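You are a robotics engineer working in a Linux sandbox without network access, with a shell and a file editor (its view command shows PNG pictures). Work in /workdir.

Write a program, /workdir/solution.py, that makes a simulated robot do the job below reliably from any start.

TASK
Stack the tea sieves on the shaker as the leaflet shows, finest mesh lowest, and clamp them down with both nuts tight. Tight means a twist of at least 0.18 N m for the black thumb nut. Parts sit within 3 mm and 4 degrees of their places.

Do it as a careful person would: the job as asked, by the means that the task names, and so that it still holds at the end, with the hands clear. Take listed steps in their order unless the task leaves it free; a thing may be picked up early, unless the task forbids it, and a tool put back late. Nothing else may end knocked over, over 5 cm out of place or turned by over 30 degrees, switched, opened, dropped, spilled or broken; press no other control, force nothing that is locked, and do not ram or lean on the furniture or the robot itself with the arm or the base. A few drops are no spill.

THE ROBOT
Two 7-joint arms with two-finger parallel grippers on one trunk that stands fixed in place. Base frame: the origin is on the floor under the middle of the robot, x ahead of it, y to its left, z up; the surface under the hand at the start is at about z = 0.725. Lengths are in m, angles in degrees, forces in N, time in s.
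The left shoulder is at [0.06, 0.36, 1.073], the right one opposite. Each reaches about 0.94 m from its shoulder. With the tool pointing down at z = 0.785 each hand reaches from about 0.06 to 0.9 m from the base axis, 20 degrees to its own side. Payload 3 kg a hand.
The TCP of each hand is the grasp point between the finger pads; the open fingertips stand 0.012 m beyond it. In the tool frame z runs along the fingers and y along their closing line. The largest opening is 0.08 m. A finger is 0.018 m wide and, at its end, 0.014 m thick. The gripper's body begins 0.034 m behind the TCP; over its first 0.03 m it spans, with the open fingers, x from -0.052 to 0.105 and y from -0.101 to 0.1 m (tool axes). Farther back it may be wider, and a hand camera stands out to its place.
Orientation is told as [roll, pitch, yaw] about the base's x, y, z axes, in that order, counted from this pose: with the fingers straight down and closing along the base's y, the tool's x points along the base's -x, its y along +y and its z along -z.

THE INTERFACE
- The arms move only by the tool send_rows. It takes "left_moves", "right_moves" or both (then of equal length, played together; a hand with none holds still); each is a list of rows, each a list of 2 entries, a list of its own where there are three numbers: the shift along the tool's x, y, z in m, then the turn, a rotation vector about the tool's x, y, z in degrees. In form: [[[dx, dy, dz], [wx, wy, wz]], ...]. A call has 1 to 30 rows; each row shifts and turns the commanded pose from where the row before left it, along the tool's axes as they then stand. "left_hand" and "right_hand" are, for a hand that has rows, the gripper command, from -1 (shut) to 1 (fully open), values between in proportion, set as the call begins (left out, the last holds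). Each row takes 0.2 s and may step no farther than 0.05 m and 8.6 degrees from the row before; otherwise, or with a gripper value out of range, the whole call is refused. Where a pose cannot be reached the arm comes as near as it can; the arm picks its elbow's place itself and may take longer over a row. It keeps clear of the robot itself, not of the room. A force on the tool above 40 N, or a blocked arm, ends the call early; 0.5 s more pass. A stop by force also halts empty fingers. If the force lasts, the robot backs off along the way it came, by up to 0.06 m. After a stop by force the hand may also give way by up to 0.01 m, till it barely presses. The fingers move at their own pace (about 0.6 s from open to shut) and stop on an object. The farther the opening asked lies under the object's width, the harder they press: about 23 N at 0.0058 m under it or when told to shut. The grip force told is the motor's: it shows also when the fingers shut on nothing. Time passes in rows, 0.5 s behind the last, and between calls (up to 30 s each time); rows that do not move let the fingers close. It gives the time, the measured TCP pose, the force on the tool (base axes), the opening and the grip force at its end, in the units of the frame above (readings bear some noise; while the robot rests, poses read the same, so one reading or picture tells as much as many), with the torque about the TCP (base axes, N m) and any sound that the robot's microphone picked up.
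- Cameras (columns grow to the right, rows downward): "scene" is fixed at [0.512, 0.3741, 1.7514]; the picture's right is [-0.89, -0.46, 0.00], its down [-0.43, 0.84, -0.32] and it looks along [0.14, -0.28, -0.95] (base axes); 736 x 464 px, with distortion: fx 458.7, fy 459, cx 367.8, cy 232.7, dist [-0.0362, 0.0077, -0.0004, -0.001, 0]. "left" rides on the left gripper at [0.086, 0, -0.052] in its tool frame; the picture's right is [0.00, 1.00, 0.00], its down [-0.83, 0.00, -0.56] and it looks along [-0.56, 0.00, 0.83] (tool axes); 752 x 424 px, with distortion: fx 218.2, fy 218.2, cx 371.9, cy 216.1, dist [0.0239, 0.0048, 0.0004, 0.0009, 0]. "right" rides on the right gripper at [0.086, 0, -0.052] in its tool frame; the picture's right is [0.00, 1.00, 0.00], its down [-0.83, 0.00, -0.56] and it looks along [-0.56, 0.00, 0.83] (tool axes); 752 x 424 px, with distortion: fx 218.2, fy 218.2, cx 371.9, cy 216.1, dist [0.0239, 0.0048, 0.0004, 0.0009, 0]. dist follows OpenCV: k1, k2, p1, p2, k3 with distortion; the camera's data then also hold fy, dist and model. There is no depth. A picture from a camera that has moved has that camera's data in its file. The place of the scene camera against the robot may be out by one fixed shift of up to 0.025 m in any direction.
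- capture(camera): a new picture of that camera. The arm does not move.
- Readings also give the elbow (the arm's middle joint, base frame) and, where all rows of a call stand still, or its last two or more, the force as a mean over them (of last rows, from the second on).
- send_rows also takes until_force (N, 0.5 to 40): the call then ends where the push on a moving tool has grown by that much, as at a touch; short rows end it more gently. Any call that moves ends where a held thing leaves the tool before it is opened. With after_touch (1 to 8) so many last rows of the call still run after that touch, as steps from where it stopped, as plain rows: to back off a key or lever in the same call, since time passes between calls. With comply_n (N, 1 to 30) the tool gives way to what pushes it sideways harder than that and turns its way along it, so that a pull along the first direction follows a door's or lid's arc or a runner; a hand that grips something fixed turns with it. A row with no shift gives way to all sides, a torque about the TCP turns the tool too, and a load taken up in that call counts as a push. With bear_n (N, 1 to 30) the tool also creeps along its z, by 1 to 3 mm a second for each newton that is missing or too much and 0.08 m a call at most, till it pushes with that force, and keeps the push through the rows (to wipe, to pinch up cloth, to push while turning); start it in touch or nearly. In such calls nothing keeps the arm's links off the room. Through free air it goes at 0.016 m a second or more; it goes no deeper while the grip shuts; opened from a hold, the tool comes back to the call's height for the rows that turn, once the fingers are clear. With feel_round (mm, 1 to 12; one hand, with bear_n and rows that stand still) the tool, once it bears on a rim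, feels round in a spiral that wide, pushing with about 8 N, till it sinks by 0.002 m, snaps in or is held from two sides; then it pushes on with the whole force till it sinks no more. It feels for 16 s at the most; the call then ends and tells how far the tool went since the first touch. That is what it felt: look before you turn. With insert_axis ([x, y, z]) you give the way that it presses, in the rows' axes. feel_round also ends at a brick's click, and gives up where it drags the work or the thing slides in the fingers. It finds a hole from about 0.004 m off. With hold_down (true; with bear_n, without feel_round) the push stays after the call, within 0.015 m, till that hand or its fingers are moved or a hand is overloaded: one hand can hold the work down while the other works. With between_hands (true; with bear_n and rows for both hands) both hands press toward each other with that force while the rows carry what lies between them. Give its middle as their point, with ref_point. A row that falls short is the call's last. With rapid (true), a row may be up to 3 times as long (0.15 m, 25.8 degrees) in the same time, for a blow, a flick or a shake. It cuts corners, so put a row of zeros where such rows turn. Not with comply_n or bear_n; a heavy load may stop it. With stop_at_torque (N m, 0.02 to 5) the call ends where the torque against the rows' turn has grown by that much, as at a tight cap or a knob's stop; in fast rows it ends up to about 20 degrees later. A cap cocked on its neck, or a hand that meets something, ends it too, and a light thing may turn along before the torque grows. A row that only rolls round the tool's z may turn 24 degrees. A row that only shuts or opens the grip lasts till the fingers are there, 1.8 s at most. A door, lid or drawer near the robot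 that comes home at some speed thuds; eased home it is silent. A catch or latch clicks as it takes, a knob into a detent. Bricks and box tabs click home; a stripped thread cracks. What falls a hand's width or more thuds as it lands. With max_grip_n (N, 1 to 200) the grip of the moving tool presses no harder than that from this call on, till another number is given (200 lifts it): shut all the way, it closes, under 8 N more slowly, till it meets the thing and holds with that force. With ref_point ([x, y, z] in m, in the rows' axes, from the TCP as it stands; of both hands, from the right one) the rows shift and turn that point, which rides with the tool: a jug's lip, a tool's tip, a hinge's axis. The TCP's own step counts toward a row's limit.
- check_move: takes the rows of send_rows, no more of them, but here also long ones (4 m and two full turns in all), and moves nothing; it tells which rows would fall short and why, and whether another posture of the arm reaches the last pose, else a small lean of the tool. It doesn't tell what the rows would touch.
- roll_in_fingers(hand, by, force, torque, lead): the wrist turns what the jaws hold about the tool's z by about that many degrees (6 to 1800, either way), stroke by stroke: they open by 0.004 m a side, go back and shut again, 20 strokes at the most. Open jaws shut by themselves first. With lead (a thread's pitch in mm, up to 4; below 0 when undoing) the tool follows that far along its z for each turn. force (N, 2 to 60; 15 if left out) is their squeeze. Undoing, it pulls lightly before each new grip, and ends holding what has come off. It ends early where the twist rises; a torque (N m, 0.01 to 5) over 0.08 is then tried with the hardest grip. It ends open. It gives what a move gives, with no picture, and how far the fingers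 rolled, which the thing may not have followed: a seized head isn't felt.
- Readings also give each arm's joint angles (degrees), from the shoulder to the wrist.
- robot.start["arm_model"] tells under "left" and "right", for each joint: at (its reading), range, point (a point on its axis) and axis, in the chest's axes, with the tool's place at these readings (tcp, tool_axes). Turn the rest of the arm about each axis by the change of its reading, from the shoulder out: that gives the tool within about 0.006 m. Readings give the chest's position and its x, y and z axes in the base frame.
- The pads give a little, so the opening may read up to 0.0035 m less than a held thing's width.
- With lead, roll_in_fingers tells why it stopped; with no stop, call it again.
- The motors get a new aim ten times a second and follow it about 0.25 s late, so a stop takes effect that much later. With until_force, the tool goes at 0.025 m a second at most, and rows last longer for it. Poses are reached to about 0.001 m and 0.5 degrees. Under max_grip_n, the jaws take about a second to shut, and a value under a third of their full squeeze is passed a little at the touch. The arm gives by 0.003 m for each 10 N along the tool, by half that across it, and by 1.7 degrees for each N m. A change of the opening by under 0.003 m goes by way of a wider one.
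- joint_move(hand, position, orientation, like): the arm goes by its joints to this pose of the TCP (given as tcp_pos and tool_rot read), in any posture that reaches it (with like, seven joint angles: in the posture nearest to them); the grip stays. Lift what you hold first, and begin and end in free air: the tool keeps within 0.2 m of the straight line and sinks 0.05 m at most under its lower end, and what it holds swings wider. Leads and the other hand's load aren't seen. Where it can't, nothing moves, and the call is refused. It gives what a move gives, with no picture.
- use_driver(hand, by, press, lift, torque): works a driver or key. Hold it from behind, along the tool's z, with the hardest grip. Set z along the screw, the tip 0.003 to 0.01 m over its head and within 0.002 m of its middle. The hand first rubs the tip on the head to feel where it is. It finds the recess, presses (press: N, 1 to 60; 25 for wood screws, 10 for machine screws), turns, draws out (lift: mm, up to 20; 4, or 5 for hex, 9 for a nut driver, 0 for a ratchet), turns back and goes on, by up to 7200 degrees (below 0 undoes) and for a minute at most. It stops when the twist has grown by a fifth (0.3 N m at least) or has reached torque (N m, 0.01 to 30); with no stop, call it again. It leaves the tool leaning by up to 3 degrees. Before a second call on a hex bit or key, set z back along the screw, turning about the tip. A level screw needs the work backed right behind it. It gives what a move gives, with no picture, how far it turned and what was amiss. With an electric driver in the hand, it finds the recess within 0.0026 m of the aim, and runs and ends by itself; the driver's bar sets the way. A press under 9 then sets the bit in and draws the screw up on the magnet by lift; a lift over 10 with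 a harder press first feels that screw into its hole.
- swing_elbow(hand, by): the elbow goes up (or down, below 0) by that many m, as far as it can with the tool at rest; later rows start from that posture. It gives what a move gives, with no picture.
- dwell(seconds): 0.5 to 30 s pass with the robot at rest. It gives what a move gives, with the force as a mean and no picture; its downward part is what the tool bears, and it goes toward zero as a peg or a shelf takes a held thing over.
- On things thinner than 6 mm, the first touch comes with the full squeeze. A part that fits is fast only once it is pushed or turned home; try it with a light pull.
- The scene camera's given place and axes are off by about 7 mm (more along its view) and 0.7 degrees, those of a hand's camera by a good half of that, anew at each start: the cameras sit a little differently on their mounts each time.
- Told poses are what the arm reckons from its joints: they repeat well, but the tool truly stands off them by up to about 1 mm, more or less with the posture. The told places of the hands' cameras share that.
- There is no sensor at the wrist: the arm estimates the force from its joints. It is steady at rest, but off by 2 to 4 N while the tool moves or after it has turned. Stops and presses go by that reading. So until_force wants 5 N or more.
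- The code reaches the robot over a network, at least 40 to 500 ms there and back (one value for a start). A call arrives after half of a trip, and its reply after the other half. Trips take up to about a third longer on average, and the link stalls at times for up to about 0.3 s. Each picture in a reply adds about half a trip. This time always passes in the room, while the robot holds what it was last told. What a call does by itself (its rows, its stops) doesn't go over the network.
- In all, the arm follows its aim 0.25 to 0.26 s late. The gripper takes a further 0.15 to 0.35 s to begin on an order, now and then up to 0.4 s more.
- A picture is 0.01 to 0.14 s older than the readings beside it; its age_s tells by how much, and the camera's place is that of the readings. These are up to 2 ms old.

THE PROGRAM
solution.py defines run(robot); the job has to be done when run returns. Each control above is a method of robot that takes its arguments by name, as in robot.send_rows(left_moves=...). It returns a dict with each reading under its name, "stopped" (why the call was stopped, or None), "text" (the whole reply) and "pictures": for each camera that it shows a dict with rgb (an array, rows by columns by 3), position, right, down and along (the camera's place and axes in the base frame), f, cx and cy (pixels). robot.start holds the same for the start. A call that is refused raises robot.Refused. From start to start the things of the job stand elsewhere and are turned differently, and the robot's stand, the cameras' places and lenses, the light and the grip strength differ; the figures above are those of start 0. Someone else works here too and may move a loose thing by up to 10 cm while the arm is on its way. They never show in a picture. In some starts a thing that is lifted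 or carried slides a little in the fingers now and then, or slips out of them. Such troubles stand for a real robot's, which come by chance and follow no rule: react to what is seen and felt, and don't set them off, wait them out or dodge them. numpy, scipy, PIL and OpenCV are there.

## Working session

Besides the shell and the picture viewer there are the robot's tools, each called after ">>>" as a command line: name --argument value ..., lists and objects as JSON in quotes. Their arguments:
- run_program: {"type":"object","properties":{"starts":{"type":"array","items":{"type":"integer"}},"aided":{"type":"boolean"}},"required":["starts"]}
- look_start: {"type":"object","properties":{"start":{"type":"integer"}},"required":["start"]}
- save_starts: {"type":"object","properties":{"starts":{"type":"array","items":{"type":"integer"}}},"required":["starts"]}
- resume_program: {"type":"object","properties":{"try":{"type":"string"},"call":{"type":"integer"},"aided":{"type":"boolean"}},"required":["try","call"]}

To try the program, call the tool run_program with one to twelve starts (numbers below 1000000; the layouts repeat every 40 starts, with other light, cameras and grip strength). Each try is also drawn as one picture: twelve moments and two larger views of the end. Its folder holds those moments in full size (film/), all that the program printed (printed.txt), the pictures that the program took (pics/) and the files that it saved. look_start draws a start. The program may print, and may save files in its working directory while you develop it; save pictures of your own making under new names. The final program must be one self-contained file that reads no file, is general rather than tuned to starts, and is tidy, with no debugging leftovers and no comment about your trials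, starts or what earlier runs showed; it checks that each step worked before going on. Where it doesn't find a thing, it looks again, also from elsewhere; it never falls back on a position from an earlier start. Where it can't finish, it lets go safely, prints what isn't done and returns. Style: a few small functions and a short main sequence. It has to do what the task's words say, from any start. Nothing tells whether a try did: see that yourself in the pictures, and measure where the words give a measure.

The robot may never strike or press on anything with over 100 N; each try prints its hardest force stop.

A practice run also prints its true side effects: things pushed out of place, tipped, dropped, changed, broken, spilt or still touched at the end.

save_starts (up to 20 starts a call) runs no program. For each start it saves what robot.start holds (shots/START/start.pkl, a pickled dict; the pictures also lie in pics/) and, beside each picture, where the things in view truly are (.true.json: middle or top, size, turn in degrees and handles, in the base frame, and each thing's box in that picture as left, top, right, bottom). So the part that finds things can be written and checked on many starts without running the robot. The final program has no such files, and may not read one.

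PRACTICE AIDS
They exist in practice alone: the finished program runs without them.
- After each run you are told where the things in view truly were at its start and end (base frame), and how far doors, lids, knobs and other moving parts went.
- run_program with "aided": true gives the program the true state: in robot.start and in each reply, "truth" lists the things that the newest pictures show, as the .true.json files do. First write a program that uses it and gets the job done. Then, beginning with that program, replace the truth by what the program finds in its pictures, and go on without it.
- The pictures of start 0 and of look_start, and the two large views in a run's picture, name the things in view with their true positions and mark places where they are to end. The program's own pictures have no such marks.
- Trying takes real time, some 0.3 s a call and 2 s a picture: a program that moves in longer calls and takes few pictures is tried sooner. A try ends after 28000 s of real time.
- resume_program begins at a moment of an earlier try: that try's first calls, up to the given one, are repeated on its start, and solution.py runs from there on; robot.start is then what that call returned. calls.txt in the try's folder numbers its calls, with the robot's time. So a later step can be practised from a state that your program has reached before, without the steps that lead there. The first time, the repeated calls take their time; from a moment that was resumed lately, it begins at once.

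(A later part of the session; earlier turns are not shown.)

```bash
cd /workdir; cat src/d_plan.py src/e_view.py
```

```text
# ---------------------------------------------------------------- planning

APPROACH = 0.035
HOVER = 0.025
SAFE_GAP = 0.012
EASES = [(rise, roll) for rise in (0, 0.003, 0.0065) for roll in (0, -10, 10)]


@dataclass
class Plan:
    """One carry or shove: the arm, the tool's pose at the part, the part's and the tool's pose at the goal, and the opening."""
    cost: float
    arm: Arm
    pick: np.ndarray
    goal: np.ndarray
    place: np.ndarray
    opening: float


@dataclass
class Cell:
    """What is known of the workplace; balked holds the tool poses that were tried and not reached."""
    robot: object
    arms: list
    parts: list = field(default_factory=kit)
    room: list = field(default_factory=list)
    shaker: np.ndarray = None
    leaflet: np.ndarray = None
    balked: list = field(default_factory=list)

    def things(self, without=None, stacked=False, shaker=None):
        """The shaker, the leaflet and the parts as solids; with stacked, as they will be once the sieves and the lid are on."""
        shaker = self.shaker if shaker is None else shaker
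        solids = shaker_solids(shaker) + [(self.leaflet, np.array([0.003, 0.21, 0.16]))] * (self.leaflet is not None)
        for part in self.parts:
            if part is not without and not part.lost:
                solids += solids_of(part.kind, shaker @ part.place if part.seated or stacked and part.kind in (SIEVE, LID) else part.pose)
        return solids

    def solids(self, without=None, stacked=False):
        """Everything to keep clear of; while a part is lost, that takes in a layer all over the table."""
        layer = [(pose(TABLE_Z * UP), np.array([2, 2, 0.07]))] * any(part.lost for part in self.parts)
        return self.room + layer + self.things(without, stacked)

    def other(self, arm):
        return self.arms[1 - self.arms.index(arm)]


def holds_of(kind, rise=0.0, roll=0.0):
    """Tool poses in the part's frame: a row for each hold and lean, a column for each turn of the part."""
    holds = []
    for point in kind.holds:
        for lean in sorted({*kind.leans, *(-a for a in kind.leans)}):
            raised = np.add(point, UP * (rise + 0.005 * abs(np.sin(np.radians(lean)))))
            holds.append(pose(raised, (roll, 0, 0)) @ spun(lean, (0, 1, 0)) @ DOWN @ pose((0, 0, -0.005)))
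    return spun(np.arange(0, 360, 10 if kind.is_round else 180)) @ np.array(holds)[:, None]


def backed_off(tools, by):
    """The tool drawn back, as nearly upward as the fingers allow."""
    closing = tools[..., :3, 1]
    return moved(tools, unit(UP - dot(UP, closing) * closing) * by)


def pose_costs(cell, arm, solids, tools, opening, approach):
    """How awkward each tool pose is, with the way down to it; infinite where it is out of reach or touches something."""
    way = np.stack([tools, backed_off(tools, approach)], -3)
    room = arm.posture(way).room.min(-1)
    costs = np.full(room.shape, np.inf)
    way, spare = way[room > 0], room[room > 0]
    gap = arm.clearance(solids, way).min(-1)
    tips = gaps(solids, way, finger_balls(opening)).min(-1)
    cost = (np.interp(gap, (-0.005, 0, 0.025), (3.8, 1.5, 0)) + np.interp(tips, (-0.0005, 0.0015, 0.005), (2, 0.5, 0))
            + np.interp(spare, (0, 0.01, 0.035), (1.2, 0.6, 0)) + (180 - tilt_of(way[:, 0])) / 40)
    for balked in cell.balked:
        cost += 3 * (np.abs(way[:, 0] - balked) * (1, 1, 1, 10) < 0.3).all((1, 2))
    costs[room > 0] = np.where((gap > -0.005) & (tips > -0.0005), cost, np.inf)
    return costs


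def plans_for(cell, solids, kind, start, goal, rise=0.0, roll=0.0):
    """Ways to carry a part from start to goal in one hand, the least awkward first."""
    at_start, at_goal, plans = start @ holds_of(kind, rise, roll), goal @ holds_of(kind, rise), []
    for arm in cell.arms:
        picks = pose_costs(cell, arm, solids, at_start, kind.opening, APPROACH)
        for row in np.flatnonzero(np.isfinite(picks).any(1)):
            places = pose_costs(cell, arm, solids, at_goal[row], kind.opening, kind.lead_in + HOVER)
            first, last = arm.posture(at_start[row]).roll[:, None], arm.posture(at_goal[row]).roll
            total = picks[row][:, None] + places + np.abs(first - last) / 1500 + (np.abs(first + 45) + np.abs(last + 45)) / 2000
            i, j = np.unravel_index(total.argmin(), total.shape)
            off_centre = abs((inverse(start) @ at_start[row, 0])[0, 3]) * (not kind.is_round)
            cost = total[i, j] + 20 * off_centre + 100 * rise + abs(roll) / 20 - 0.2 * arm.sign * (start[1, 3] + goal[1, 3])
            if np.isfinite(cost):
                plans.append(Plan(cost, arm, at_start[row, i], goal, at_goal[row, j], kind.opening))
    return sorted(plans, key=lambda plan: plan.cost)


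def first_routed(cell, part, plans):
    """The first plan for which there is also a way to the part and on to the goal."""
    for plan in plans[:12]:
        arm, lifted = plan.arm, backed_off(plan.pick, APPROACH)
        hover = moved(plan.place, UP * (part.kind.lead_in + HOVER))
        load = np.vstack([finger_balls(part.kind.width[1]), load_balls(part.kind, inverse(plan.place) @ plan.goal)])
        if (route(cell, arm, cell.solids(part), parked(arm), lifted, finger_balls(part.kind.opening))
                and route(cell, arm, cell.solids(part), lifted, hover, load)):
            return plan
    return None


def plans_to_seat(cell, part, start):
    return plans_for(cell, cell.solids(part, stacked=part.kind in (BAR, NUT)), part.kind, start, cell.shaker @ part.seat)


def lies_free(cell, part, spots, margin):
    """At which of these poses the part lies wholly on the board, this far from all else."""
    balls = balls_of(part.kind)
    extent = np.abs(apply(spots, balls[:, :3])[..., :2] - cell.shaker[:2, 3] - BOARD_CENTRE) + balls[:, 3:]
    return (extent < BOARD_HALF - margin / 2).all((1, 2)) & (gaps(cell.room[2:] + cell.things(part), spots, balls) > margin)


def free_spots(cell, part):
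    """Flat places on the board with room round them, the handiest first."""
    grid = np.mgrid[-0.124:0.13:0.02, -0.32:0.33:0.04].reshape(2, -1).T + cell.shaker[:2, 3] + BOARD_CENTRE
    turns = spun([90] if part.kind.is_round else [90, 45, 0, 135])
    spots = (pose(np.c_[grid, np.full(len(grid), BOARD_Z)])[:, None] @ turns).reshape(-1, 4, 4)
    spots = spots[lies_free(cell, part, spots, 0.015)]
    from_front = np.linalg.norm(spots[:, :2, 3] - cell.shaker[:2, 3] - (-0.17, 0), axis=1)
    return spots[np.argsort(from_front + 0.5 * np.linalg.norm(spots[:, :2, 3] - part.pose[:2, 3], axis=1))]


def relay_plan(cell, part):
    """A way to lay the part on a free spot from which it can go to its seat, or None."""
    solids, spots = cell.solids(part), []
    for spot in free_spots(cell, part)[:80]:
        spots += [(onward.cost + 0.03 * len(spots), spot) for onward in plans_to_seat(cell, part, spot)[:1]]
        if len(spots) == 10:
            break
    spots = [spot for _, spot in sorted(spots, key=lambda entry: entry[0])]
    eases = [(plan.cost, ease) for ease in EASES for plan in plans_for(cell, solids, part.kind, part.pose, part.pose, *ease)[:1]]
    for _, ease in sorted(eases) + [(0, ease) for ease in EASES]:
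        for spot in spots[:4]:
            plan = first_routed(cell, part, plans_for(cell, solids, part.kind, part.pose, spot, *ease))
            if plan:
                return plan
    return None


def shoving_holds(part, turn):
    """Tool poses and their opening for shoving the part along its x, so turned: shut behind it, or gripping the bar's front end."""
    kind, way = part.kind, (part.pose @ turn)[:2, 0]
    heading = pose((*part.pose[:2, 3], BOARD_Z), np.degrees(np.arctan2(way[1], way[0])) * UP)
    leaning = (spun([90, -90])[:, None] @ spun([0, 15, -15, 30, -30], (0, 1, 0)) @ DOWN).reshape(-1, 4, 4)
    yield heading @ pose((-kind.solids[0][1][0] - 0.024, 0, 0.016)) @ leaning, 0
    if kind is BAR:
        yield part.pose @ turn @ pose((0.055, 0, 0)) @ holds_of(BAR).reshape(-1, 4, 4), BAR.opening


def shove_plan(cell, part):
    """A straight shove along the board to where the part is easier to lift, or None; the bar goes only lengthwise."""
    solids, plans = cell.solids(part), []
    for turn, length in product(spun(np.arange(0, 360, 45 if part.kind.is_round else 180)), (0.04, 0.08, 0.12, 0.16)):
        steps = np.outer(np.linspace(0, length, 9), unit((part.pose @ turn)[:3, 0] * (1, 1, 0)))
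        goal = moved(part.pose, steps[-1])
        if lies_free(cell, part, moved(part.pose, steps[1:]), -0.002).all():
            for lift, arm, (tools, opening) in product(plans_for(cell, solids, part.kind, goal, goal)[:1], cell.arms, shoving_holds(part, turn)):
                paths = moved(tools, steps[:, None] * (1 if opening else 1 + 0.01 / length))
                costs = pose_costs(cell, arm, solids, paths, opening, APPROACH).max(0)
                path = paths[:, costs.argmin()]
                plans.append(Plan(costs.min() + lift.cost + 5 * length, arm, path[0], goal, path[-1], opening))
    return min((plan for plan in plans if np.isfinite(plan.cost)), key=lambda plan: plan.cost, default=None)


def parked(arm):
    return pose((0.34, 0.45 * arm.sign, 1.22), (0, 0, -45 * arm.sign)) @ DOWN


def load_balls(kind, in_hand):
    balls = balls_of(kind)
    return np.c_[apply(in_hand, balls[:, :3]), balls[:, 3]]


def route(cell, arm, solids, start, goal, balls, roll=None):
    """Stops for a way from start to goal that keeps the arm and the balls in its hand clear, as low as may be; or None."""
    def gap(poses):
        return np.minimum(arm.clearance(solids, poses), gaps(solids, poses, balls))

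    def is_free(a, b, margin):
        key = a.tobytes(), b.tobytes()
        if key not in known:
            way = arm.line(a, b, 0.012, 4, roll if a is start else None)
            known[key] = arm.posture(way).room.min() > least_room and gap(way).min() > margin
        return known[key]

    ends, known = np.array([start, goal]), {}
    margins, least_room = np.minimum(gap(ends), SAFE_GAP) - 0.005, min(arm.posture(ends).room.min(), 0) - 0.004
    vias = [None] + [cell.shaker[:2, 3] + (-0.17, y) for y in (0, 0.15 * arm.sign)] + [arm.shoulder[:2] + (0.42, 0)]
    exits = [[(by, moved(end, by * way)) for way in (UP, -end[:3, 2])[:1 + (end[2, 2] > -0.98)]
              for by in np.arange(0.04, 1.16 - end[2, 3], 0.04)] for end in (start, goal)]
    options = [(up + down + 0.1 * (via is not None), first, via, last)
               for up, first in [(0, start)] + exits[0] for down, last in [(0, goal)] + exits[1] for via in vias]
    for _, first, via, last in sorted(options, key=lambda option: option[0]):
        middle = [first] + ([] if via is None else [moved(last, np.r_[via - last[:2, 3], 0])]) + [last]
        if ((first is start or is_free(start, first, margins[0])) and (last is goal or is_free(last, goal, margins[1]))
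                and all(is_free(a, b, SAFE_GAP) for a, b in zip(middle, middle[1:]))):
            return middle[first is start:] + [goal] * (last is not goal)
    return None


def viewpoint(cell, arm, target, reach, yaw):
    """A free tool pose from which the camera sees the target from this far, turned about as asked; or None."""
    yaws = np.arange(-180, 180, 15)
    tools = spun(yaws)[:, None] @ spun(np.arange(-40, 41, 10), (0, 1, 0)) @ DOWN
    sight = tools[..., :3, :3] @ (-0.47, 0, 0.883)
    tools[..., :3, 3] = target - sight * reach - tools[..., :3, :3] @ MOUNT[:3, 3]
    solids = cell.solids()
    costs = pose_costs(cell, arm, solids, tools, arm.opening, 0.01) + np.abs((yaws[:, None] - yaw + 180) % 360 - 180) / 60
    costs += 3 * (distance(solids, target - sight[..., None, :] * np.arange(0.05, reach, 0.01)[:, None]).min(-1) < 0.01)
    costs[np.minimum(arm.clearance(solids, tools), gaps(solids, tools, finger_balls(arm.opening))) < 0.02] = np.inf
    return tools.reshape(-1, 4, 4)[costs.argmin()] if np.isfinite(costs.min()) else None


def stroke_plan(cell, nut):
    """The best stroke for turning a nut down its rod: the arm, the tool's first pose in the nut's frame, and the sweep."""
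    holds, best = holds_of(NUT)[:, ::-1], (-np.inf, None, None, 0)
    for arm in cell.arms:
        tools = moved(cell.shaker @ nut.seat @ holds, -0.007 * UP)
        costs, rolls = pose_costs(cell, arm, cell.solids(nut), tools, NUT.opening, APPROACH), arm.posture(tools).roll
        for row, first in zip(*np.nonzero(costs < 2.2)):
            cost, roll = np.roll(costs[row], -first), np.roll(rolls[row], -first)
            count = np.argmin(np.r_[(cost < 2.2) & (np.abs(np.diff(roll, prepend=roll[0])) < 40), False])
            if count > 8 and np.log(count) - cost[:count].mean() > best[0]:
                best = (np.log(count) - cost[:count].mean(), arm, holds[row, first], 10 * (count - 1))
    if best[1] is None:
        raise Trouble("no hand has room to turn it")
    return best[1:]


# ---------------------------------------------------------------- pictures, and fitting shapes to their edges

def sample(image, pixels):
    return cv2.remap(image, pixels.astype(np.float32), None, cv2.INTER_LINEAR)


def slopes_of(image, blur):
    """The change of each colour along the columns and along the rows."""
    image = cv2.GaussianBlur(image, (0, 0), blur)
    return [cv2.Sobel(image, cv2.CV_32F, dx, 1 - dx, ksize=1, scale=0.5) for dx in (1, 0)]


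def hidden(solids, eye, points):
    """Which points a solid hides from the eye."""
    out = np.zeros(len(points), bool)
    for at, half in solids:
        local, size = inverse(at), half - 0.0007
        start = apply(local, eye[None])[0]
        way = apply(local, points) - start + 1e-9
        if len(half) == 3:
            middle, spread = -start / way, size / np.abs(way)
        else:
            square = (way[:, :2] ** 2).sum(1)
            nearest = -way[:, :2] @ start[:2] / square
            chord = np.sqrt(np.maximum(nearest ** 2 - (start[:2] @ start[:2] - size[0] ** 2) / square, 0))
            middle, spread = np.c_[nearest, -start[2] / way[:, 2]], np.c_[chord, size[1] / np.abs(way[:, 2])]
        out |= np.maximum((middle - spread).max(1), 0) < np.minimum((middle + spread).min(1), 1)
    return out


def outline(shape, eye, spacing):
    """Points on a shape's edges as seen from the eye, and the edges' directions there."""
    points, ways, lines = [], [], list(shape.lines)
    for *centre, radius, side in shape.circles:
        turns = spun(np.linspace(0, 360, int(2 * np.pi * radius / spacing) + 10, endpoint=False))
        rim = centre + radius * turns[:, :3, 0]
        keep = side * dot(turns[:, :3, 0], eye - rim)[:, 0] >= 0
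        points.append(rim[keep])
        ways.append(turns[keep, :3, 1])
    for x, y, foot, top, radius in shape.walls:
        off = eye[:2] - (x, y)
        for sign in (1, -1) * bool(np.hypot(*off) > radius):
            angle = np.arctan2(off[1], off[0]) + sign * np.arccos(radius / np.hypot(*off))
            lines.append([(x + radius * np.cos(angle), y + radius * np.sin(angle), z) for z in (foot, top)])
    for a, b in np.array(lines):
        count = int(np.linalg.norm(b - a) / spacing) + 1
        points.append(a + np.outer((np.arange(count) + 0.5) / count, b - a))
        ways.append(np.tile(unit(b - a), (count, 1)))
    return np.vstack(points), np.vstack(ways)


class View:
    """A picture from a hand's camera, taken at rest."""

    def __init__(self, arm):
        arm.rest()
        self.arm, self.tool, self.opening = arm, arm.pose, arm.opening
        self.picture = arm.robot.capture(camera=arm.side)["pictures"][arm.side]
        self.told = np.eye(4)
        self.told[:3] = np.transpose([self.picture[key] for key in ("right", "down", "along", "position")])
        self.image = np.sqrt(np.float32(self.picture["rgb"] / np.percentile(self.picture["rgb"], 90) + 0.05))
        self.slopes = slopes_of(self.image, 0.7)

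    @property
    def camera(self):
        return self.told @ self.arm.camera_fix

    def pixels(self, points, camera):
        """Where the points show in the picture; the camera's pose is given in the points' frame."""
        seen, lens = apply(inverse(camera), points), self.picture
        x, y = np.moveaxis(np.clip(seen[..., :2] / np.maximum(seen[..., 2:], 1e-4), -3, 3), -1, 0)
        k1, k2, p1, p2, k3 = lens.get("dist", np.zeros(5))
        r2 = x * x + y * y
        gain = 1 + r2 * (k1 + r2 * (k2 + r2 * k3))
        return np.stack([lens["f"] * (x * gain + 2 * p1 * x * y + p2 * (r2 + 2 * x * x)) + lens["cx"] - 0.5,
                         lens.get("fy", lens["f"]) * (y * gain + 2 * p2 * x * y + p1 * (r2 + 2 * y * y)) + lens["cy"] - 0.5], -1)

    def shows(self, points, solids=()):
        """Which points lie in the picture, clear of the hand and the solids."""
        pixels = self.pixels(points, self.camera)
        hand = [(self.tool @ pose((0, 0, -0.06)), np.array([0.022, 0.11, 0.027]))]
        for sign in (1, -1):
            finger = self.tool @ pose((0, sign * self.opening / 2, 0))
            hand += [(finger @ pose((0, sign * 0.0075, 0)), np.array([0.011, 0.0085, 0.014])),
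                     (finger @ pose((0, sign * 0.018, -0.02), (sign * 25, 0, 0)), np.array([0.013, 0.011, 0.024]))]
        inside = ((pixels > 3) & (pixels < np.array(self.image.shape[1::-1]) - 4)).all(1)
        return inside & ~hidden([*hand, *solids], self.camera[:3, 3], points)

    def edges_across(self, pixels, normals, offsets):
        """The strength, up to 1, of the edges that cross each normal at these offsets."""
        spots = pixels[:, None] + offsets[:, None] * normals[:, None]
        along = normals[:, None, ::-1] * (1, -1)
        gx, gy = (sum(sample(slope, spots + k * along) for k in (-1.5, 0, 1.5)) / 3 for slope in self.slopes)
        nx, ny = normals.T[:, :, None, None]
        across, aslant = np.linalg.norm(gx * nx + gy * ny, axis=2), np.linalg.norm(gx * ny - gy * nx, axis=2)
        peaks = (across == maximum_filter(across, (1, 7))) * np.maximum(across - 1.5 * aslant - 0.004, 0)
        return peaks / (peaks + 0.015)


def measure(views, shapes, solids, placing, params, spread):
    """For the visible edge points: how far each moves across its edge for each parameter's spread, and the edges round it."""
    rates, profiles = [], []
    for view in views:
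        cameras = np.array([placing(view, p) for p in np.vstack([params, params + 0.01 * np.diag(spread)])])
        at = view.camera @ inverse(cameras[0])
        points, ways = [], []
        for offset, shape in shapes:
            eye = apply(inverse(offset), cameras[:1, :3, 3])[0]
            rim, way = outline(shape, eye, np.linalg.norm(eye) / 50)
            points.append(apply(offset, rim))
            ways.append(way @ offset[:3, :3].T)
        points, ways = np.vstack(points), np.vstack(ways)
        keep = view.shows(apply(at, points), solids(at))
        if keep.any():
            pixels = view.pixels(points[keep], cameras)
            normals = unit(view.pixels(points[keep] + 1e-4 * ways[keep], cameras[0]) - pixels[0])[:, ::-1] * (1, -1)
            rates.append(100 * ((pixels[1:] - pixels[0]) * normals).sum(-1).T)
            profiles.append(view.edges_across(pixels[0], normals, OFFSETS))
    return (np.vstack(rates), np.vstack(profiles)) if rates else (np.zeros((0, len(spread))), np.zeros((0, len(OFFSETS))))


OFFSETS = np.arange(-40, 40.1, 1 / 3)


def widest_fit(rates, profiles, start, blur):
    """The step, in spreads, that brings the most edge points onto edges; found by evolution."""
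    support = cv2.dilate(profiles, np.ones((1, 3)))
    support = np.minimum(cv2.GaussianBlur(support, (0, 1), 3 * blur) * 2.5 * blur, 1)
    rows = np.arange(len(rates))[:, None]

    def merit(steps):
        columns = np.clip(np.rint(3 * rates @ steps.T).astype(int) + len(OFFSETS) // 2, 0, len(OFFSETS) - 1)
        return support[rows, columns].mean(0) - 0.008 * ((steps + start) ** 2).sum(1)

    random = np.random.default_rng(0)
    steps = random.normal(size=(200, len(start))) * np.linspace(0, 1.3, 200)[:, None]
    merits = merit(steps)
    for _ in range(45):
        lead, a, b = steps[random.choice(np.argsort(merits)[-50:], 200)], random.permutation(steps), random.permutation(steps)
        trials = lead + random.uniform(0.1, 0.8, (200, 1)) * (a - b)
        gains = np.maximum(merit(trials) - merits, 0)
        steps, merits = np.where(gains[:, None] > 0, trials, steps), merits + gains
    return steps[merits.argmax()]


def nearest_fit(rates, profiles, start):
    """The step, in spreads, that lays the edge points on the edges next to them, and the share that find one."""
    step, near = np.zeros(len(start)), np.abs(OFFSETS) < 8
    for blur in np.geomspace(1.6, 0.6, 10):
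        weights = profiles[:, near] * np.exp(-0.5 * ((OFFSETS[near] - (rates @ step)[:, None]) / blur) ** 2)
        found = weights.sum(1)
        pull = (rates.T * np.minimum(found, 1)) * min(1, 60 / len(rates)) / 0.5 ** 2
        step = np.linalg.solve(pull @ rates + np.eye(len(step)), pull @ (weights @ OFFSETS[near] / (found + 1e-9)) - start)
    close = np.exp(-0.5 * (OFFSETS[near] - (rates @ step)[:, None]) ** 2)
    return step, (profiles[:, near] * close).max(1).sum() / (len(rates) + 5)


def fit(views, shapes, solids, placing, spread, fewest=12):
    """Parameters, each about as large as its spread, that lay the shapes on the pictures' edges; and how well they do.

    placing(view, parameters) is the camera's pose in the shapes' frame; solids(pose of that frame) may hide edges.
    """
    spread, scaled, support = np.array(spread, float), np.zeros(len(spread)), 0
    for blur in (2.0, 1.2, None, None):
        rates, profiles = measure(views, shapes, solids, placing, scaled * spread, spread)
        if len(rates) < fewest:
            return scaled * spread, 0
        step, support = (widest_fit(rates, profiles, scaled, blur), 0) if blur else nearest_fit(rates, profiles, scaled)
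        scaled += step
    return scaled * spread, support
```

```bash
cd /workdir; cat src/f_see.py; cat dev.py
```

```text
# ---------------------------------------------------------------- finding things

GRID = 0.002
BORNE_OUT = 0.3
BY_SUPPORT = itemgetter(0)


def nudged(at, params, pivot=0.0):
    """The pose shifted along its own axes, and turned about a point this far up its z."""
    return at @ pose(pivot * UP + params[:3], params[3:6]) @ pose(-pivot * UP)


def slid(at, params):
    """The pose shifted and turned in the level."""
    return pose(at[:3, 3] + (params[0], params[1], 0), params[2] * UP) @ pose(-at[:3, 3]) @ at


def plan_of(view, points):
    """The picture laid out on a level grid of points: its edges' doubled directions, and where it tells anything."""
    flat = points.reshape(-1, 3)
    gx, gy = slopes_of(sample(view.image, view.pixels(points, view.camera)), 0.8)
    seen = view.shows(flat) & (unit(view.camera[:3, 3] - flat)[:, 2] > 0.5)
    seen = cv2.erode(seen.reshape(points.shape[:2]).astype(np.float32), np.ones((3, 3)))
    xx, yy, xy = (gx * gx).sum(2), (gy * gy).sum(2), (gx * gy).sum(2)
    return np.dstack([xx - yy, 2 * xy, xx + yy + 0.03 ** 2]) * (seen / (xx + yy + 0.03 ** 2))[..., None]


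def candidates(views, shape, foot, level, corner, size, turns, count):
    """The likeliest places of a shape that stands at this height, by those of its edges that lie at this level."""
    x, y = np.meshgrid(*(np.arange(low, low + extent, GRID) for low, extent in zip(corner, size)))
    plan = sum(plan_of(view, np.dstack([x, y, np.full(x.shape, foot + level)])) for view in views)
    plan = cv2.GaussianBlur(plan[..., :2] / (plan[..., 2:] + 0.3), (0, 0), 1.0)
    points, ways = outline(shape, 5 * UP, GRID)
    keep, scores = (np.abs(points[:, 2] - level) < 0.006) & (ways[:, 2] == 0), []
    for turn in spun(turns):
        columns, rows = np.rint(apply(turn, points[keep])[:, :2] / GRID).astype(int).T + 65
        dx, dy = apply(turn, ways[keep])[:, :2].T
        kernel = np.zeros((131, 131, 2), np.float32)
        np.add.at(kernel, (rows, columns), np.c_[dy * dy - dx * dx, -2 * dx * dy])
        scores.append(sum(cv2.filter2D(plan[..., i].copy(), -1, kernel[..., i], borderType=cv2.BORDER_CONSTANT) for i in (0, 1)))
    best, which = np.max(scores, 0), np.argmax(scores, 0)
    peaks = np.argwhere(best == maximum_filter(best, 15))
    peaks = peaks[np.argsort(-best[tuple(peaks.T)])[:count]]
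    return [pose((x[i, j], y[i, j], foot), UP * turns[which[i, j]]) for i, j in peaks]


def find_shaker(views):
    """The bare shaker's pose, from the picture that shows it best, or None."""
    def fitted(view, guess):
        params, support = fit([view], [(np.eye(4), SHAKER_SHAPE)], shaker_solids,
                              lambda view, p: inverse(slid(guess, p)) @ view.camera, (0.008, 0.008, 4))
        return support, slid(guess, params)

    fits = [fitted(view, guess) for view in views
            for guess in candidates([view], SHAKER_SHAPE, BASE_Z, 0.002, (0.2, -0.6), (0.9, 1.3), np.arange(-40, 41, 8), 2)]
    support, at = max(fits, key=BY_SUPPORT)
    return at if support > BORNE_OUT else None


def calibrate(cell, arm, views):
    """Finds how the arm's camera sits on its mount, and the shaker's place, from pictures of the bare shaker."""
    for _ in range(2):
        params, support = fit(views, [(np.eye(4), SHAKER_SHAPE)], shaker_solids,
                              lambda view, p: inverse(slid(cell.shaker, p[6:])) @ view.camera @ pose(p[:3], p[3:6]),
                              (0.005, 0.005, 0.009, 0.5, 0.5, 0.5, 0.008, 0.008, 1.5))
        arm.camera_fix, cell.shaker = arm.camera_fix @ pose(params[:3], params[3:6]), slid(cell.shaker, params[6:])
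    return support


def track_shaker(cell, part, view):
    """Sets the shaker's place right by a picture from over the part's seat; returns whether that showed enough."""
    if np.linalg.norm((part.pose - cell.shaker @ part.seat)[:2, 3]) > 0.03:
        return False
    under = [other for other in cell.parts if other.seated] if part.kind in (SIEVE, LID) else []
    shapes = [(np.eye(4), SHAKER_SHAPE)] + [(other.place, other.kind.shape) for other in under]
    for shift, turn, enough in ((0.0012, 0.25, 0.45), (0.006, 1.5, 0.55)):
        params, support = fit([view], shapes, lambda at: cell.things(shaker=at),
                              lambda view, p: inverse(nudged(cell.shaker, p, part.seat[2, 3])) @ view.camera,
                              (shift, shift, 0.001, 0.2, 0.2, turn), fewest=70)
        if support > enough:
            cell.shaker = nudged(cell.shaker, params * (1, 1, 0, 0, 0, 1))
            return True
    return False


def find_leaflet(cell, views):
    """The leaflet leans on its stand behind the shaker; where it can't be made out, it is taken to be as near as can be."""
    def stand(offset):
        return pose((*(cell.shaker[:2, 3] + offset), 0.857)) @ spun(35, (0, 1, 0))

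    def fitted(guess):
        params, support = fit(views, [(np.eye(4), LEAFLET_SHAPE)], lambda at: shaker_solids(cell.shaker),
                              lambda view, p: inverse(slid(guess, p)) @ view.camera, (0.025, 0.04, 9))
        return support, slid(guess, params)

    support, at = max((fitted(stand((0.265, aside))) for aside in (-0.06, 0.02, 0.1)), key=BY_SUPPORT)
    return at if support > 0.25 else stand((0.22, 0.02))


def fit_part(cell, part, guess, views, shift, turn):
    """How well the pictures bear out the part within about this shift and turn of the guess, and its pose."""
    kind, others = part.kind, cell.things(part)
    pivot, spread = kind.solids[0][0], (shift, shift, 0.7 * shift, turn if kind.is_round else turn / 4, turn, 0.1 if kind.is_round else 3)
    params, support = fit(views, [(np.eye(4), kind.shape)], lambda at: others + solids_of(kind, at),
                          lambda view, p: inverse(nudged(guess, p, pivot)) @ view.camera, spread)
    return support, nudged(guess, params, pivot)


def spot(cell, part, guess, views):
    """The part's pose from near pictures, or None if it does not lie about as guessed; a poor fit is tried from other tilts."""
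    best, sway = fit_part(cell, part, guess, views, 0.004, 5), 28 if part.kind is NUT else 6
    for turn in [(0, sway), (0, -sway)] + [(sway, 0), (-sway, 0)] * part.kind.is_round + [(180, 0)] * (part.kind is NUT):
        if best[0] < 0.62:
            support, at = fit_part(cell, part, nudged(guess, (0, 0, 0, *turn, 0), part.kind.solids[0][0]), views, 0.004, 0.6 * sway)
            best = max(best, (support - 0.03, at), key=BY_SUPPORT)
    return best[1] if best[0] > 0.36 else None


def best_views(cell, views, point):
    """The pictures that show the point from nearest and steepest."""
    seeing = [view for view in views if view.shows(point[None], cell.things())[0]]
    return sorted(seeing, key=lambda view: np.sum((view.camera[:3, 3] - point) ** 2) / (view.camera[2, 3] - point[2]))[:4]


def colour_of(kind, at, views):
    """The name of the colour that a part of this kind shows at this pose."""
    points = apply(at, spun(np.arange(0, 360, 6))[:, :3, :3] @ kind.patch)
    colours = np.vstack([sample(view.image ** 2 - 0.05, view.pixels(points, view.camera)[None])[0, view.shows(points)] for view in views])
    hue, saturation, value = cv2.cvtColor(np.median(colours, 0)[None, None], cv2.COLOR_RGB2HSV)[0, 0] if len(colours) else (0, 0, 1)
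    if kind in (LID, NUT) and value < 0.48:
        return "black"
    return min(HUES, key=lambda name: abs((HUES[name] - hue + 180) % 360 - 180)) if saturation > 0.3 else "steel"


def sightings(cell, part, views, ledges):
    """The pose and colour of all that the pictures show in the part's shape, on the table or on these ledges of the shaker."""
    kind, middle, found = part.kind, cell.shaker[:2, 3], []
    level, turns = kind.shape.circles[0][2], [0] if kind.is_round else np.arange(0, 180, 5)
    guesses = candidates(views, kind.shape, BOARD_Z - 0.002, level, middle - (0.34, 0.6), (0.66, 1.28), turns, 8)
    for ledge in ledges:
        guesses += candidates(views, kind.shape, ledge, level, middle - (0.14, 0.17), (0.28, 0.34), turns, 3)
    for guess in guesses:
        seeing = best_views(cell, views, guess[:3, 3] + level * UP)
        support, at = fit_part(cell, part, guess, seeing, 0.005, 15 if kind is NUT else 7)
        if support > BORNE_OUT:
            found.append((support, at, colour_of(kind, at, seeing)))
    return [entry[1:] for entry in sorted(found, key=BY_SUPPORT, reverse=True)]


def find_parts(cell, views, ledges=()):
    """Finds those of the lost parts that the pictures show."""
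    for kind in (LID, SIEVE, BAR, NUT):
        wanted = [part for part in cell.parts if part.lost and part.kind is kind]
        for at, colour in sightings(cell, wanted[0], views, ledges) if wanted else ():
            part = next((part for part in wanted if part.lost and part.colour == colour), None)
            if part and distance(cell.things(), at[:3, 3] + kind.solids[0][0] * at[:3, 2]) > -0.002:
                part.pose, part.lost = at, False
"""logging and truth stand-ins"""
import sys,time,pickle,functools,os
import main
from main import *
np.set_printoptions(precision=4,suppress=True,linewidth=200)
class Tap:
    def __init__(s,robot):
        s.r=robot; s.start=robot.start; s.Refused=robot.Refused; s.n=0; s.t=0; s.last=None; s.t0=time.time(); s.pics=0
    def __getattr__(s,k):
        f=getattr(s.r,k)
        def g(**kw):
            rep=f(**kw); s.n+=1; s.t=rep.get('t',s.t); s.last=rep
            if rep.get('stopped') and 'as much as was asked' not in rep['stopped']: log('  STOP',k,rep['stopped'][:110])
            for l in rep['text'].split('\n'):
                if k not in('capture','swing_elbow') and l and not l.startswith(('left_','right_','chest','t:','left j','right j','stop')): log('  TXT',l[:200])
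            return rep
        return g
TAP=None; CELL=None; STACK=[]
def log(*a):
    with open('log.txt','a') as f: print('[%d t%.0f r%.0f]'%(TAP.n,TAP.t,time.time()-TAP.t0),*a,file=f)
def rpy(P): return np.round(turn_of(P),1)
def wrap(name,show=None):
    f=getattr(main,name)
    @functools.wraps(f)
    def g(*a,**k):
        STACK.append(name); t=time.process_time()
        if name in('spot','track_shaker'): SUP[:]=[0]
        try:
            r=f(*a,**k)
            if show: log(name,show(r,*a,**k),'cpu %.1f'%(time.process_time()-t))
            return r
        finally: STACK.pop()
    setattr(main,name,g)
def desc(pl): return pl and '%s c%.1f t%.0f/%.0f goal %s'%(pl.arm.side[0],pl.cost,180-tilt_of(pl.pick),180-tilt_of(pl.place),pl.goal[:3,3].round(3))
def ps(P): return None if P is None else '%s tilt %.1f'%(P[:3,3],tilt_of(P))
def install(robot):
    global TAP
    TAP=Tap(robot)
    C=main.Cell
    def mk(*a,**k):
        global CELL
        CELL=C(*a,**k); return CELL
    main.Cell=mk
    init=View.__init__
    def vinit(s,arm,*a):
        init(s,arm,*a); s.truth=TAP.last.get('truth'); s.no=TAP.pics; TAP.pics+=1
        d=dict(side=arm.side,tool=s.tool,opening=s.opening,picture=s.picture,truth=s.truth,where=list(STACK),load=arm.load and arm.load.name,in_hand=arm.in_hand,
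               parts={p.name:(p.pose,p.seated,p.lost,p.turned) for p in CELL.parts},shaker=CELL.shaker,leaflet=CELL.leaflet,fix=arm.camera_fix,call=TAP.n,now=NOW[0])
        pickle.dump(d,open('v%03d.pkl'%s.no,'wb'))
    View.__init__=vinit
    for n in ('survey','search','put','views_of','overview','check_load','turn_nut','let_go','lay_ready','shove'): wrap(n)
    def err(p,P,views):
        T=things([v for v in views if v.truth],p.name)
        if P is None or not T: return ps(P)
        ctr=P[:3,3]+P[:3,2]*T[0]['size'][2]/2; T=min(T,key=lambda t:np.linalg.norm(t['centre']-ctr))
        return 'err %s tilt %.1f/%d'%(((ctr-T['centre'])*1e3+(0,0,.9)).round(1),tilt_of(P),T['tilt'])
    wrap('spot',lambda r,c,p,g,v:'%s v%d %s %.2f %s moved %s'%(p.name,v[-1].no,STACK[-3:-1],max(SUP),err(p,r,v),None if r is None else ((r-g)[:3,3]*1e3).round(1)))
    wrap('find_parts',lambda r,c,v,*a:''.join('\n      %s %s %s'%(p.name,'LOST' if p.lost else p.pose[:3,3].round(3),'' if p.lost else err(p,p.pose,v)) for p in c.parts if not p.seated))
    wrap('track_shaker',lambda r,c,p,v:'%.2f %s %.2f'%(SUP[-1],c.shaker[:2,3],turn_of(c.shaker)[2]))
    wrap('calibrate',lambda r,c,a,v:'%.2f n%d %s %s %s'%(r,len(v),c.shaker[:2,3],a.camera_fix[:3,3],turn_of(a.camera_fix)))
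    wrap('axis_of',lambda r,c,n,*a:'off %s z %.4f turned %d'%((r-c.shaker@n.seat)[:2,3]*1e3,n.pose[2,3],n.turned))
    wrap('pick',lambda r,c,p,pl:'%s %s opening %.4f'%(p.name,desc(pl),pl.arm.opening))
    wrap('lower',lambda r,arm,place,l:'%s off %s F %s'%(r,(arm.pose-place)[:3,3]*1e3,arm.read('ft_force')))
    wrap('relay_plan',lambda r,c,p:'%s %s'%(p.name,desc(r)))
    wrap('shove_plan',lambda r,c,p:'%s %s'%(p.name,desc(r)))
    wrap('felt',lambda r,arm,axis,tool:'%s -> %s F %s Tz %.2f'%(((r-axis)[:2,3]*1e3).round(1),(r[:2,3]*1e3).round(1),arm.read('ft_force'),arm.read('ft_torque')[2]))
    wrap('lean_of',lambda r,c,a:'%s %s %.2f %s'%(a.side,r*1e3,SUP[-1],stack(c.shaker[:2,3].round(2))))
    wrap('stroke_plan',lambda r,c,p:'%s %s lean %.0f sweep %d'%(p.name,r[0].side,180-tilt_of(r[1]),r[2]))
    wrap('slips',lambda r,arm,*a:'%s %s Tz %s'%(r,OPEN[-10:],TZ[-14:]))
    ft=main.fit
    def ft2(*a,**k):
        r=ft(*a,**k); SUP.append(r[1]); return r
    main.fit=ft2
    re_=Arm.raise_elbow
    def re2(s):
        e0=s.read('elbow')-s.posture(s.pose).elbow; n=TAP.n; re_(s)
        if TAP.n>n: log('  elbow',s.side,e0.round(3),'->',(s.read('elbow')-s.posture(s.pose).elbow).round(3),s.pose[:3,3].round(2))
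    Arm.raise_elbow=re2
    take=Arm.take
    def tk(s,rep):
        r=take(s,rep); OPEN.append(round(s.opening*1e4)); TZ.append(round(100*s.read('ft_torque')[2])); return r
    Arm.take=tk
    play=Arm.play; LAST=[]
    def pl(s,poses,*a,**k):
        LAST[:]=[s,poses[-1]]; return play(s,poses,*a,**k)
    Arm.play=pl
    def tr(s,msg):
        Exception.__init__(s,msg)
        if LAST: a,g=LAST; log('!! %s | %s off %s rot %s F %s op %.4f room %.3f %s'%(msg,a.side,((a.pose-g)[:3,3]*1e3).round(1),turn_of(a.pose@inverse(g)).round(1),a.read('ft_force'),a.opening,a.posture(g).room,str(a.reply.get('stopped'))[:60]),a.read('joint angles'))
    Trouble.__init__=tr
    pers=main.persist
    def p2(cell,step,part):
        NOW[0]=part.name; log('==',step.__name__,part.name); pickle.dump(state(cell),open('state_%d.pkl'%TAP.n,'wb')); return pers(cell,step,part)
    main.persist=p2
    return TAP
OPEN=[]; TZ=[]; NOW=[None]; SUP=[0]
def state(c): return dict(shaker=c.shaker,leaflet=c.leaflet,room=c.room,parts=[(p.pose,p.seated,p.turned,p.lost) for p in c.parts],fix=[a.camera_fix for a in c.arms])
NAMES={'pan':'sieve pan','lid':'sieve lid','left nut':'black thumb nut','right nut':'black thumb nut'}
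def things(views,name): return [t for v in views for t in v.truth if t['name']==NAMES.get(name,name)]
def true_pose(kind,t,sh):
    h=t['size'][2]; tilt=t['tilt'] if t['tilt']<90 else 180-t['tilt']
    P=pose(t['centre'])
    if tilt>=1:
        q=np.array(t['centre'][:2])-sh-BOARD_CENTRE; o=np.abs(q)-BOARD_HALF; d=np.zeros(3)
        if kind is BAR: d[0]=np.sign(q[0])
        else: k=np.argmax(o); d[k]=np.sign(q[k])
        P=P@pose(turn=np.cross(UP,d)*tilt)
    return P@spun(t['yaw'])@pose((0,0,-h/2))

def restore(robot,path,seated=()):
    st=pickle.load(open(path,'rb')); c=main.Cell(robot,[Arm(robot,'left'),Arm(robot,'right')])
    c.shaker,c.leaflet,c.room=st['shaker'],st['leaflet'],st['room']
    for p,q in zip(c.parts,st['parts']): p.pose,p.seated,p.turned,p.lost=q
    for a,f in zip(c.arms,st['fix']): a.camera_fix=f
    for p in c.parts:
        if p.name in seated: p.pose,p.seated=c.shaker@p.seat,True
    return c
def stack(sh):
    T=[t for t in TAP.last.get('truth') or [] if t['centre'][2]>0.74 and np.hypot(*(np.array(t['centre'][:2])-sh))<.09 and t['name'] not in('sieve leaflet',) and 'rod' not in t['name']]
    T.sort(key=lambda t:t['centre'][2])
    return ' '.join('%s(%d,%d%s)'%(t['name'].replace('sieve','').strip()[:3],*np.round((np.array(t['centre'][:2])-sh)*1e3),(',t%d'%t['tilt'] if t['tilt'] else '')+(',z%.3f y%d'%(t['centre'][2],t['yaw']) if 'nut' in t['name'] else '')) for t in T)

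def inject(most=2,names=('lid','clamp bar','left nut','right nut'),lo=0.2):
    """practice only: let go of the load somewhere on its way to the seat"""
    rng=np.random.default_rng(int(TAP.start['left_tcp_pos'][0]*1e6)); done={}; tv=main.travel
    def travel(cell,arm,goal,without=None,opening=None):
        p=arm.load
        if p and p.name in names and done.get(p.name,0)<most and goal[2,3]>.9:
            done[p.name]=done.get(p.name,0)+1
            balls=np.vstack([finger_balls(arm.opening),load_balls(p.kind,arm.in_hand)])
            stops=route(cell,arm,cell.solids(without),arm.pose,goal,balls,arm.roll)
            if stops:
                ends=[arm.pose]+stops; L=np.array([np.linalg.norm((a-b)[:3,3]) for a,b in zip(ends,ends[1:])]); s=rng.uniform(lo,.95)*L.sum()
                for stop,l in zip(stops,L):
                    way=arm.line(arm.pose,stop,roll=arm.roll)
                    if s>l: arm.play(way); s-=l; continue
                    k=int(s/l*len(way))
                    if k: arm.play(way[:k])
                    p.pose,p.lost,arm.load=arm.pose@arm.in_hand,True,None
                    log('INJECT',p.name,'rel',(p.pose-cell.shaker)[:3,3].round(3))
                    arm.play(way[k:k+3],arm.opening+.008); arm.grip(0); p.pose=arm.pose@arm.in_hand
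                    raise Trouble('injected drop')
        return tv(cell,arm,goal,without,opening)
    main.travel=travel
```

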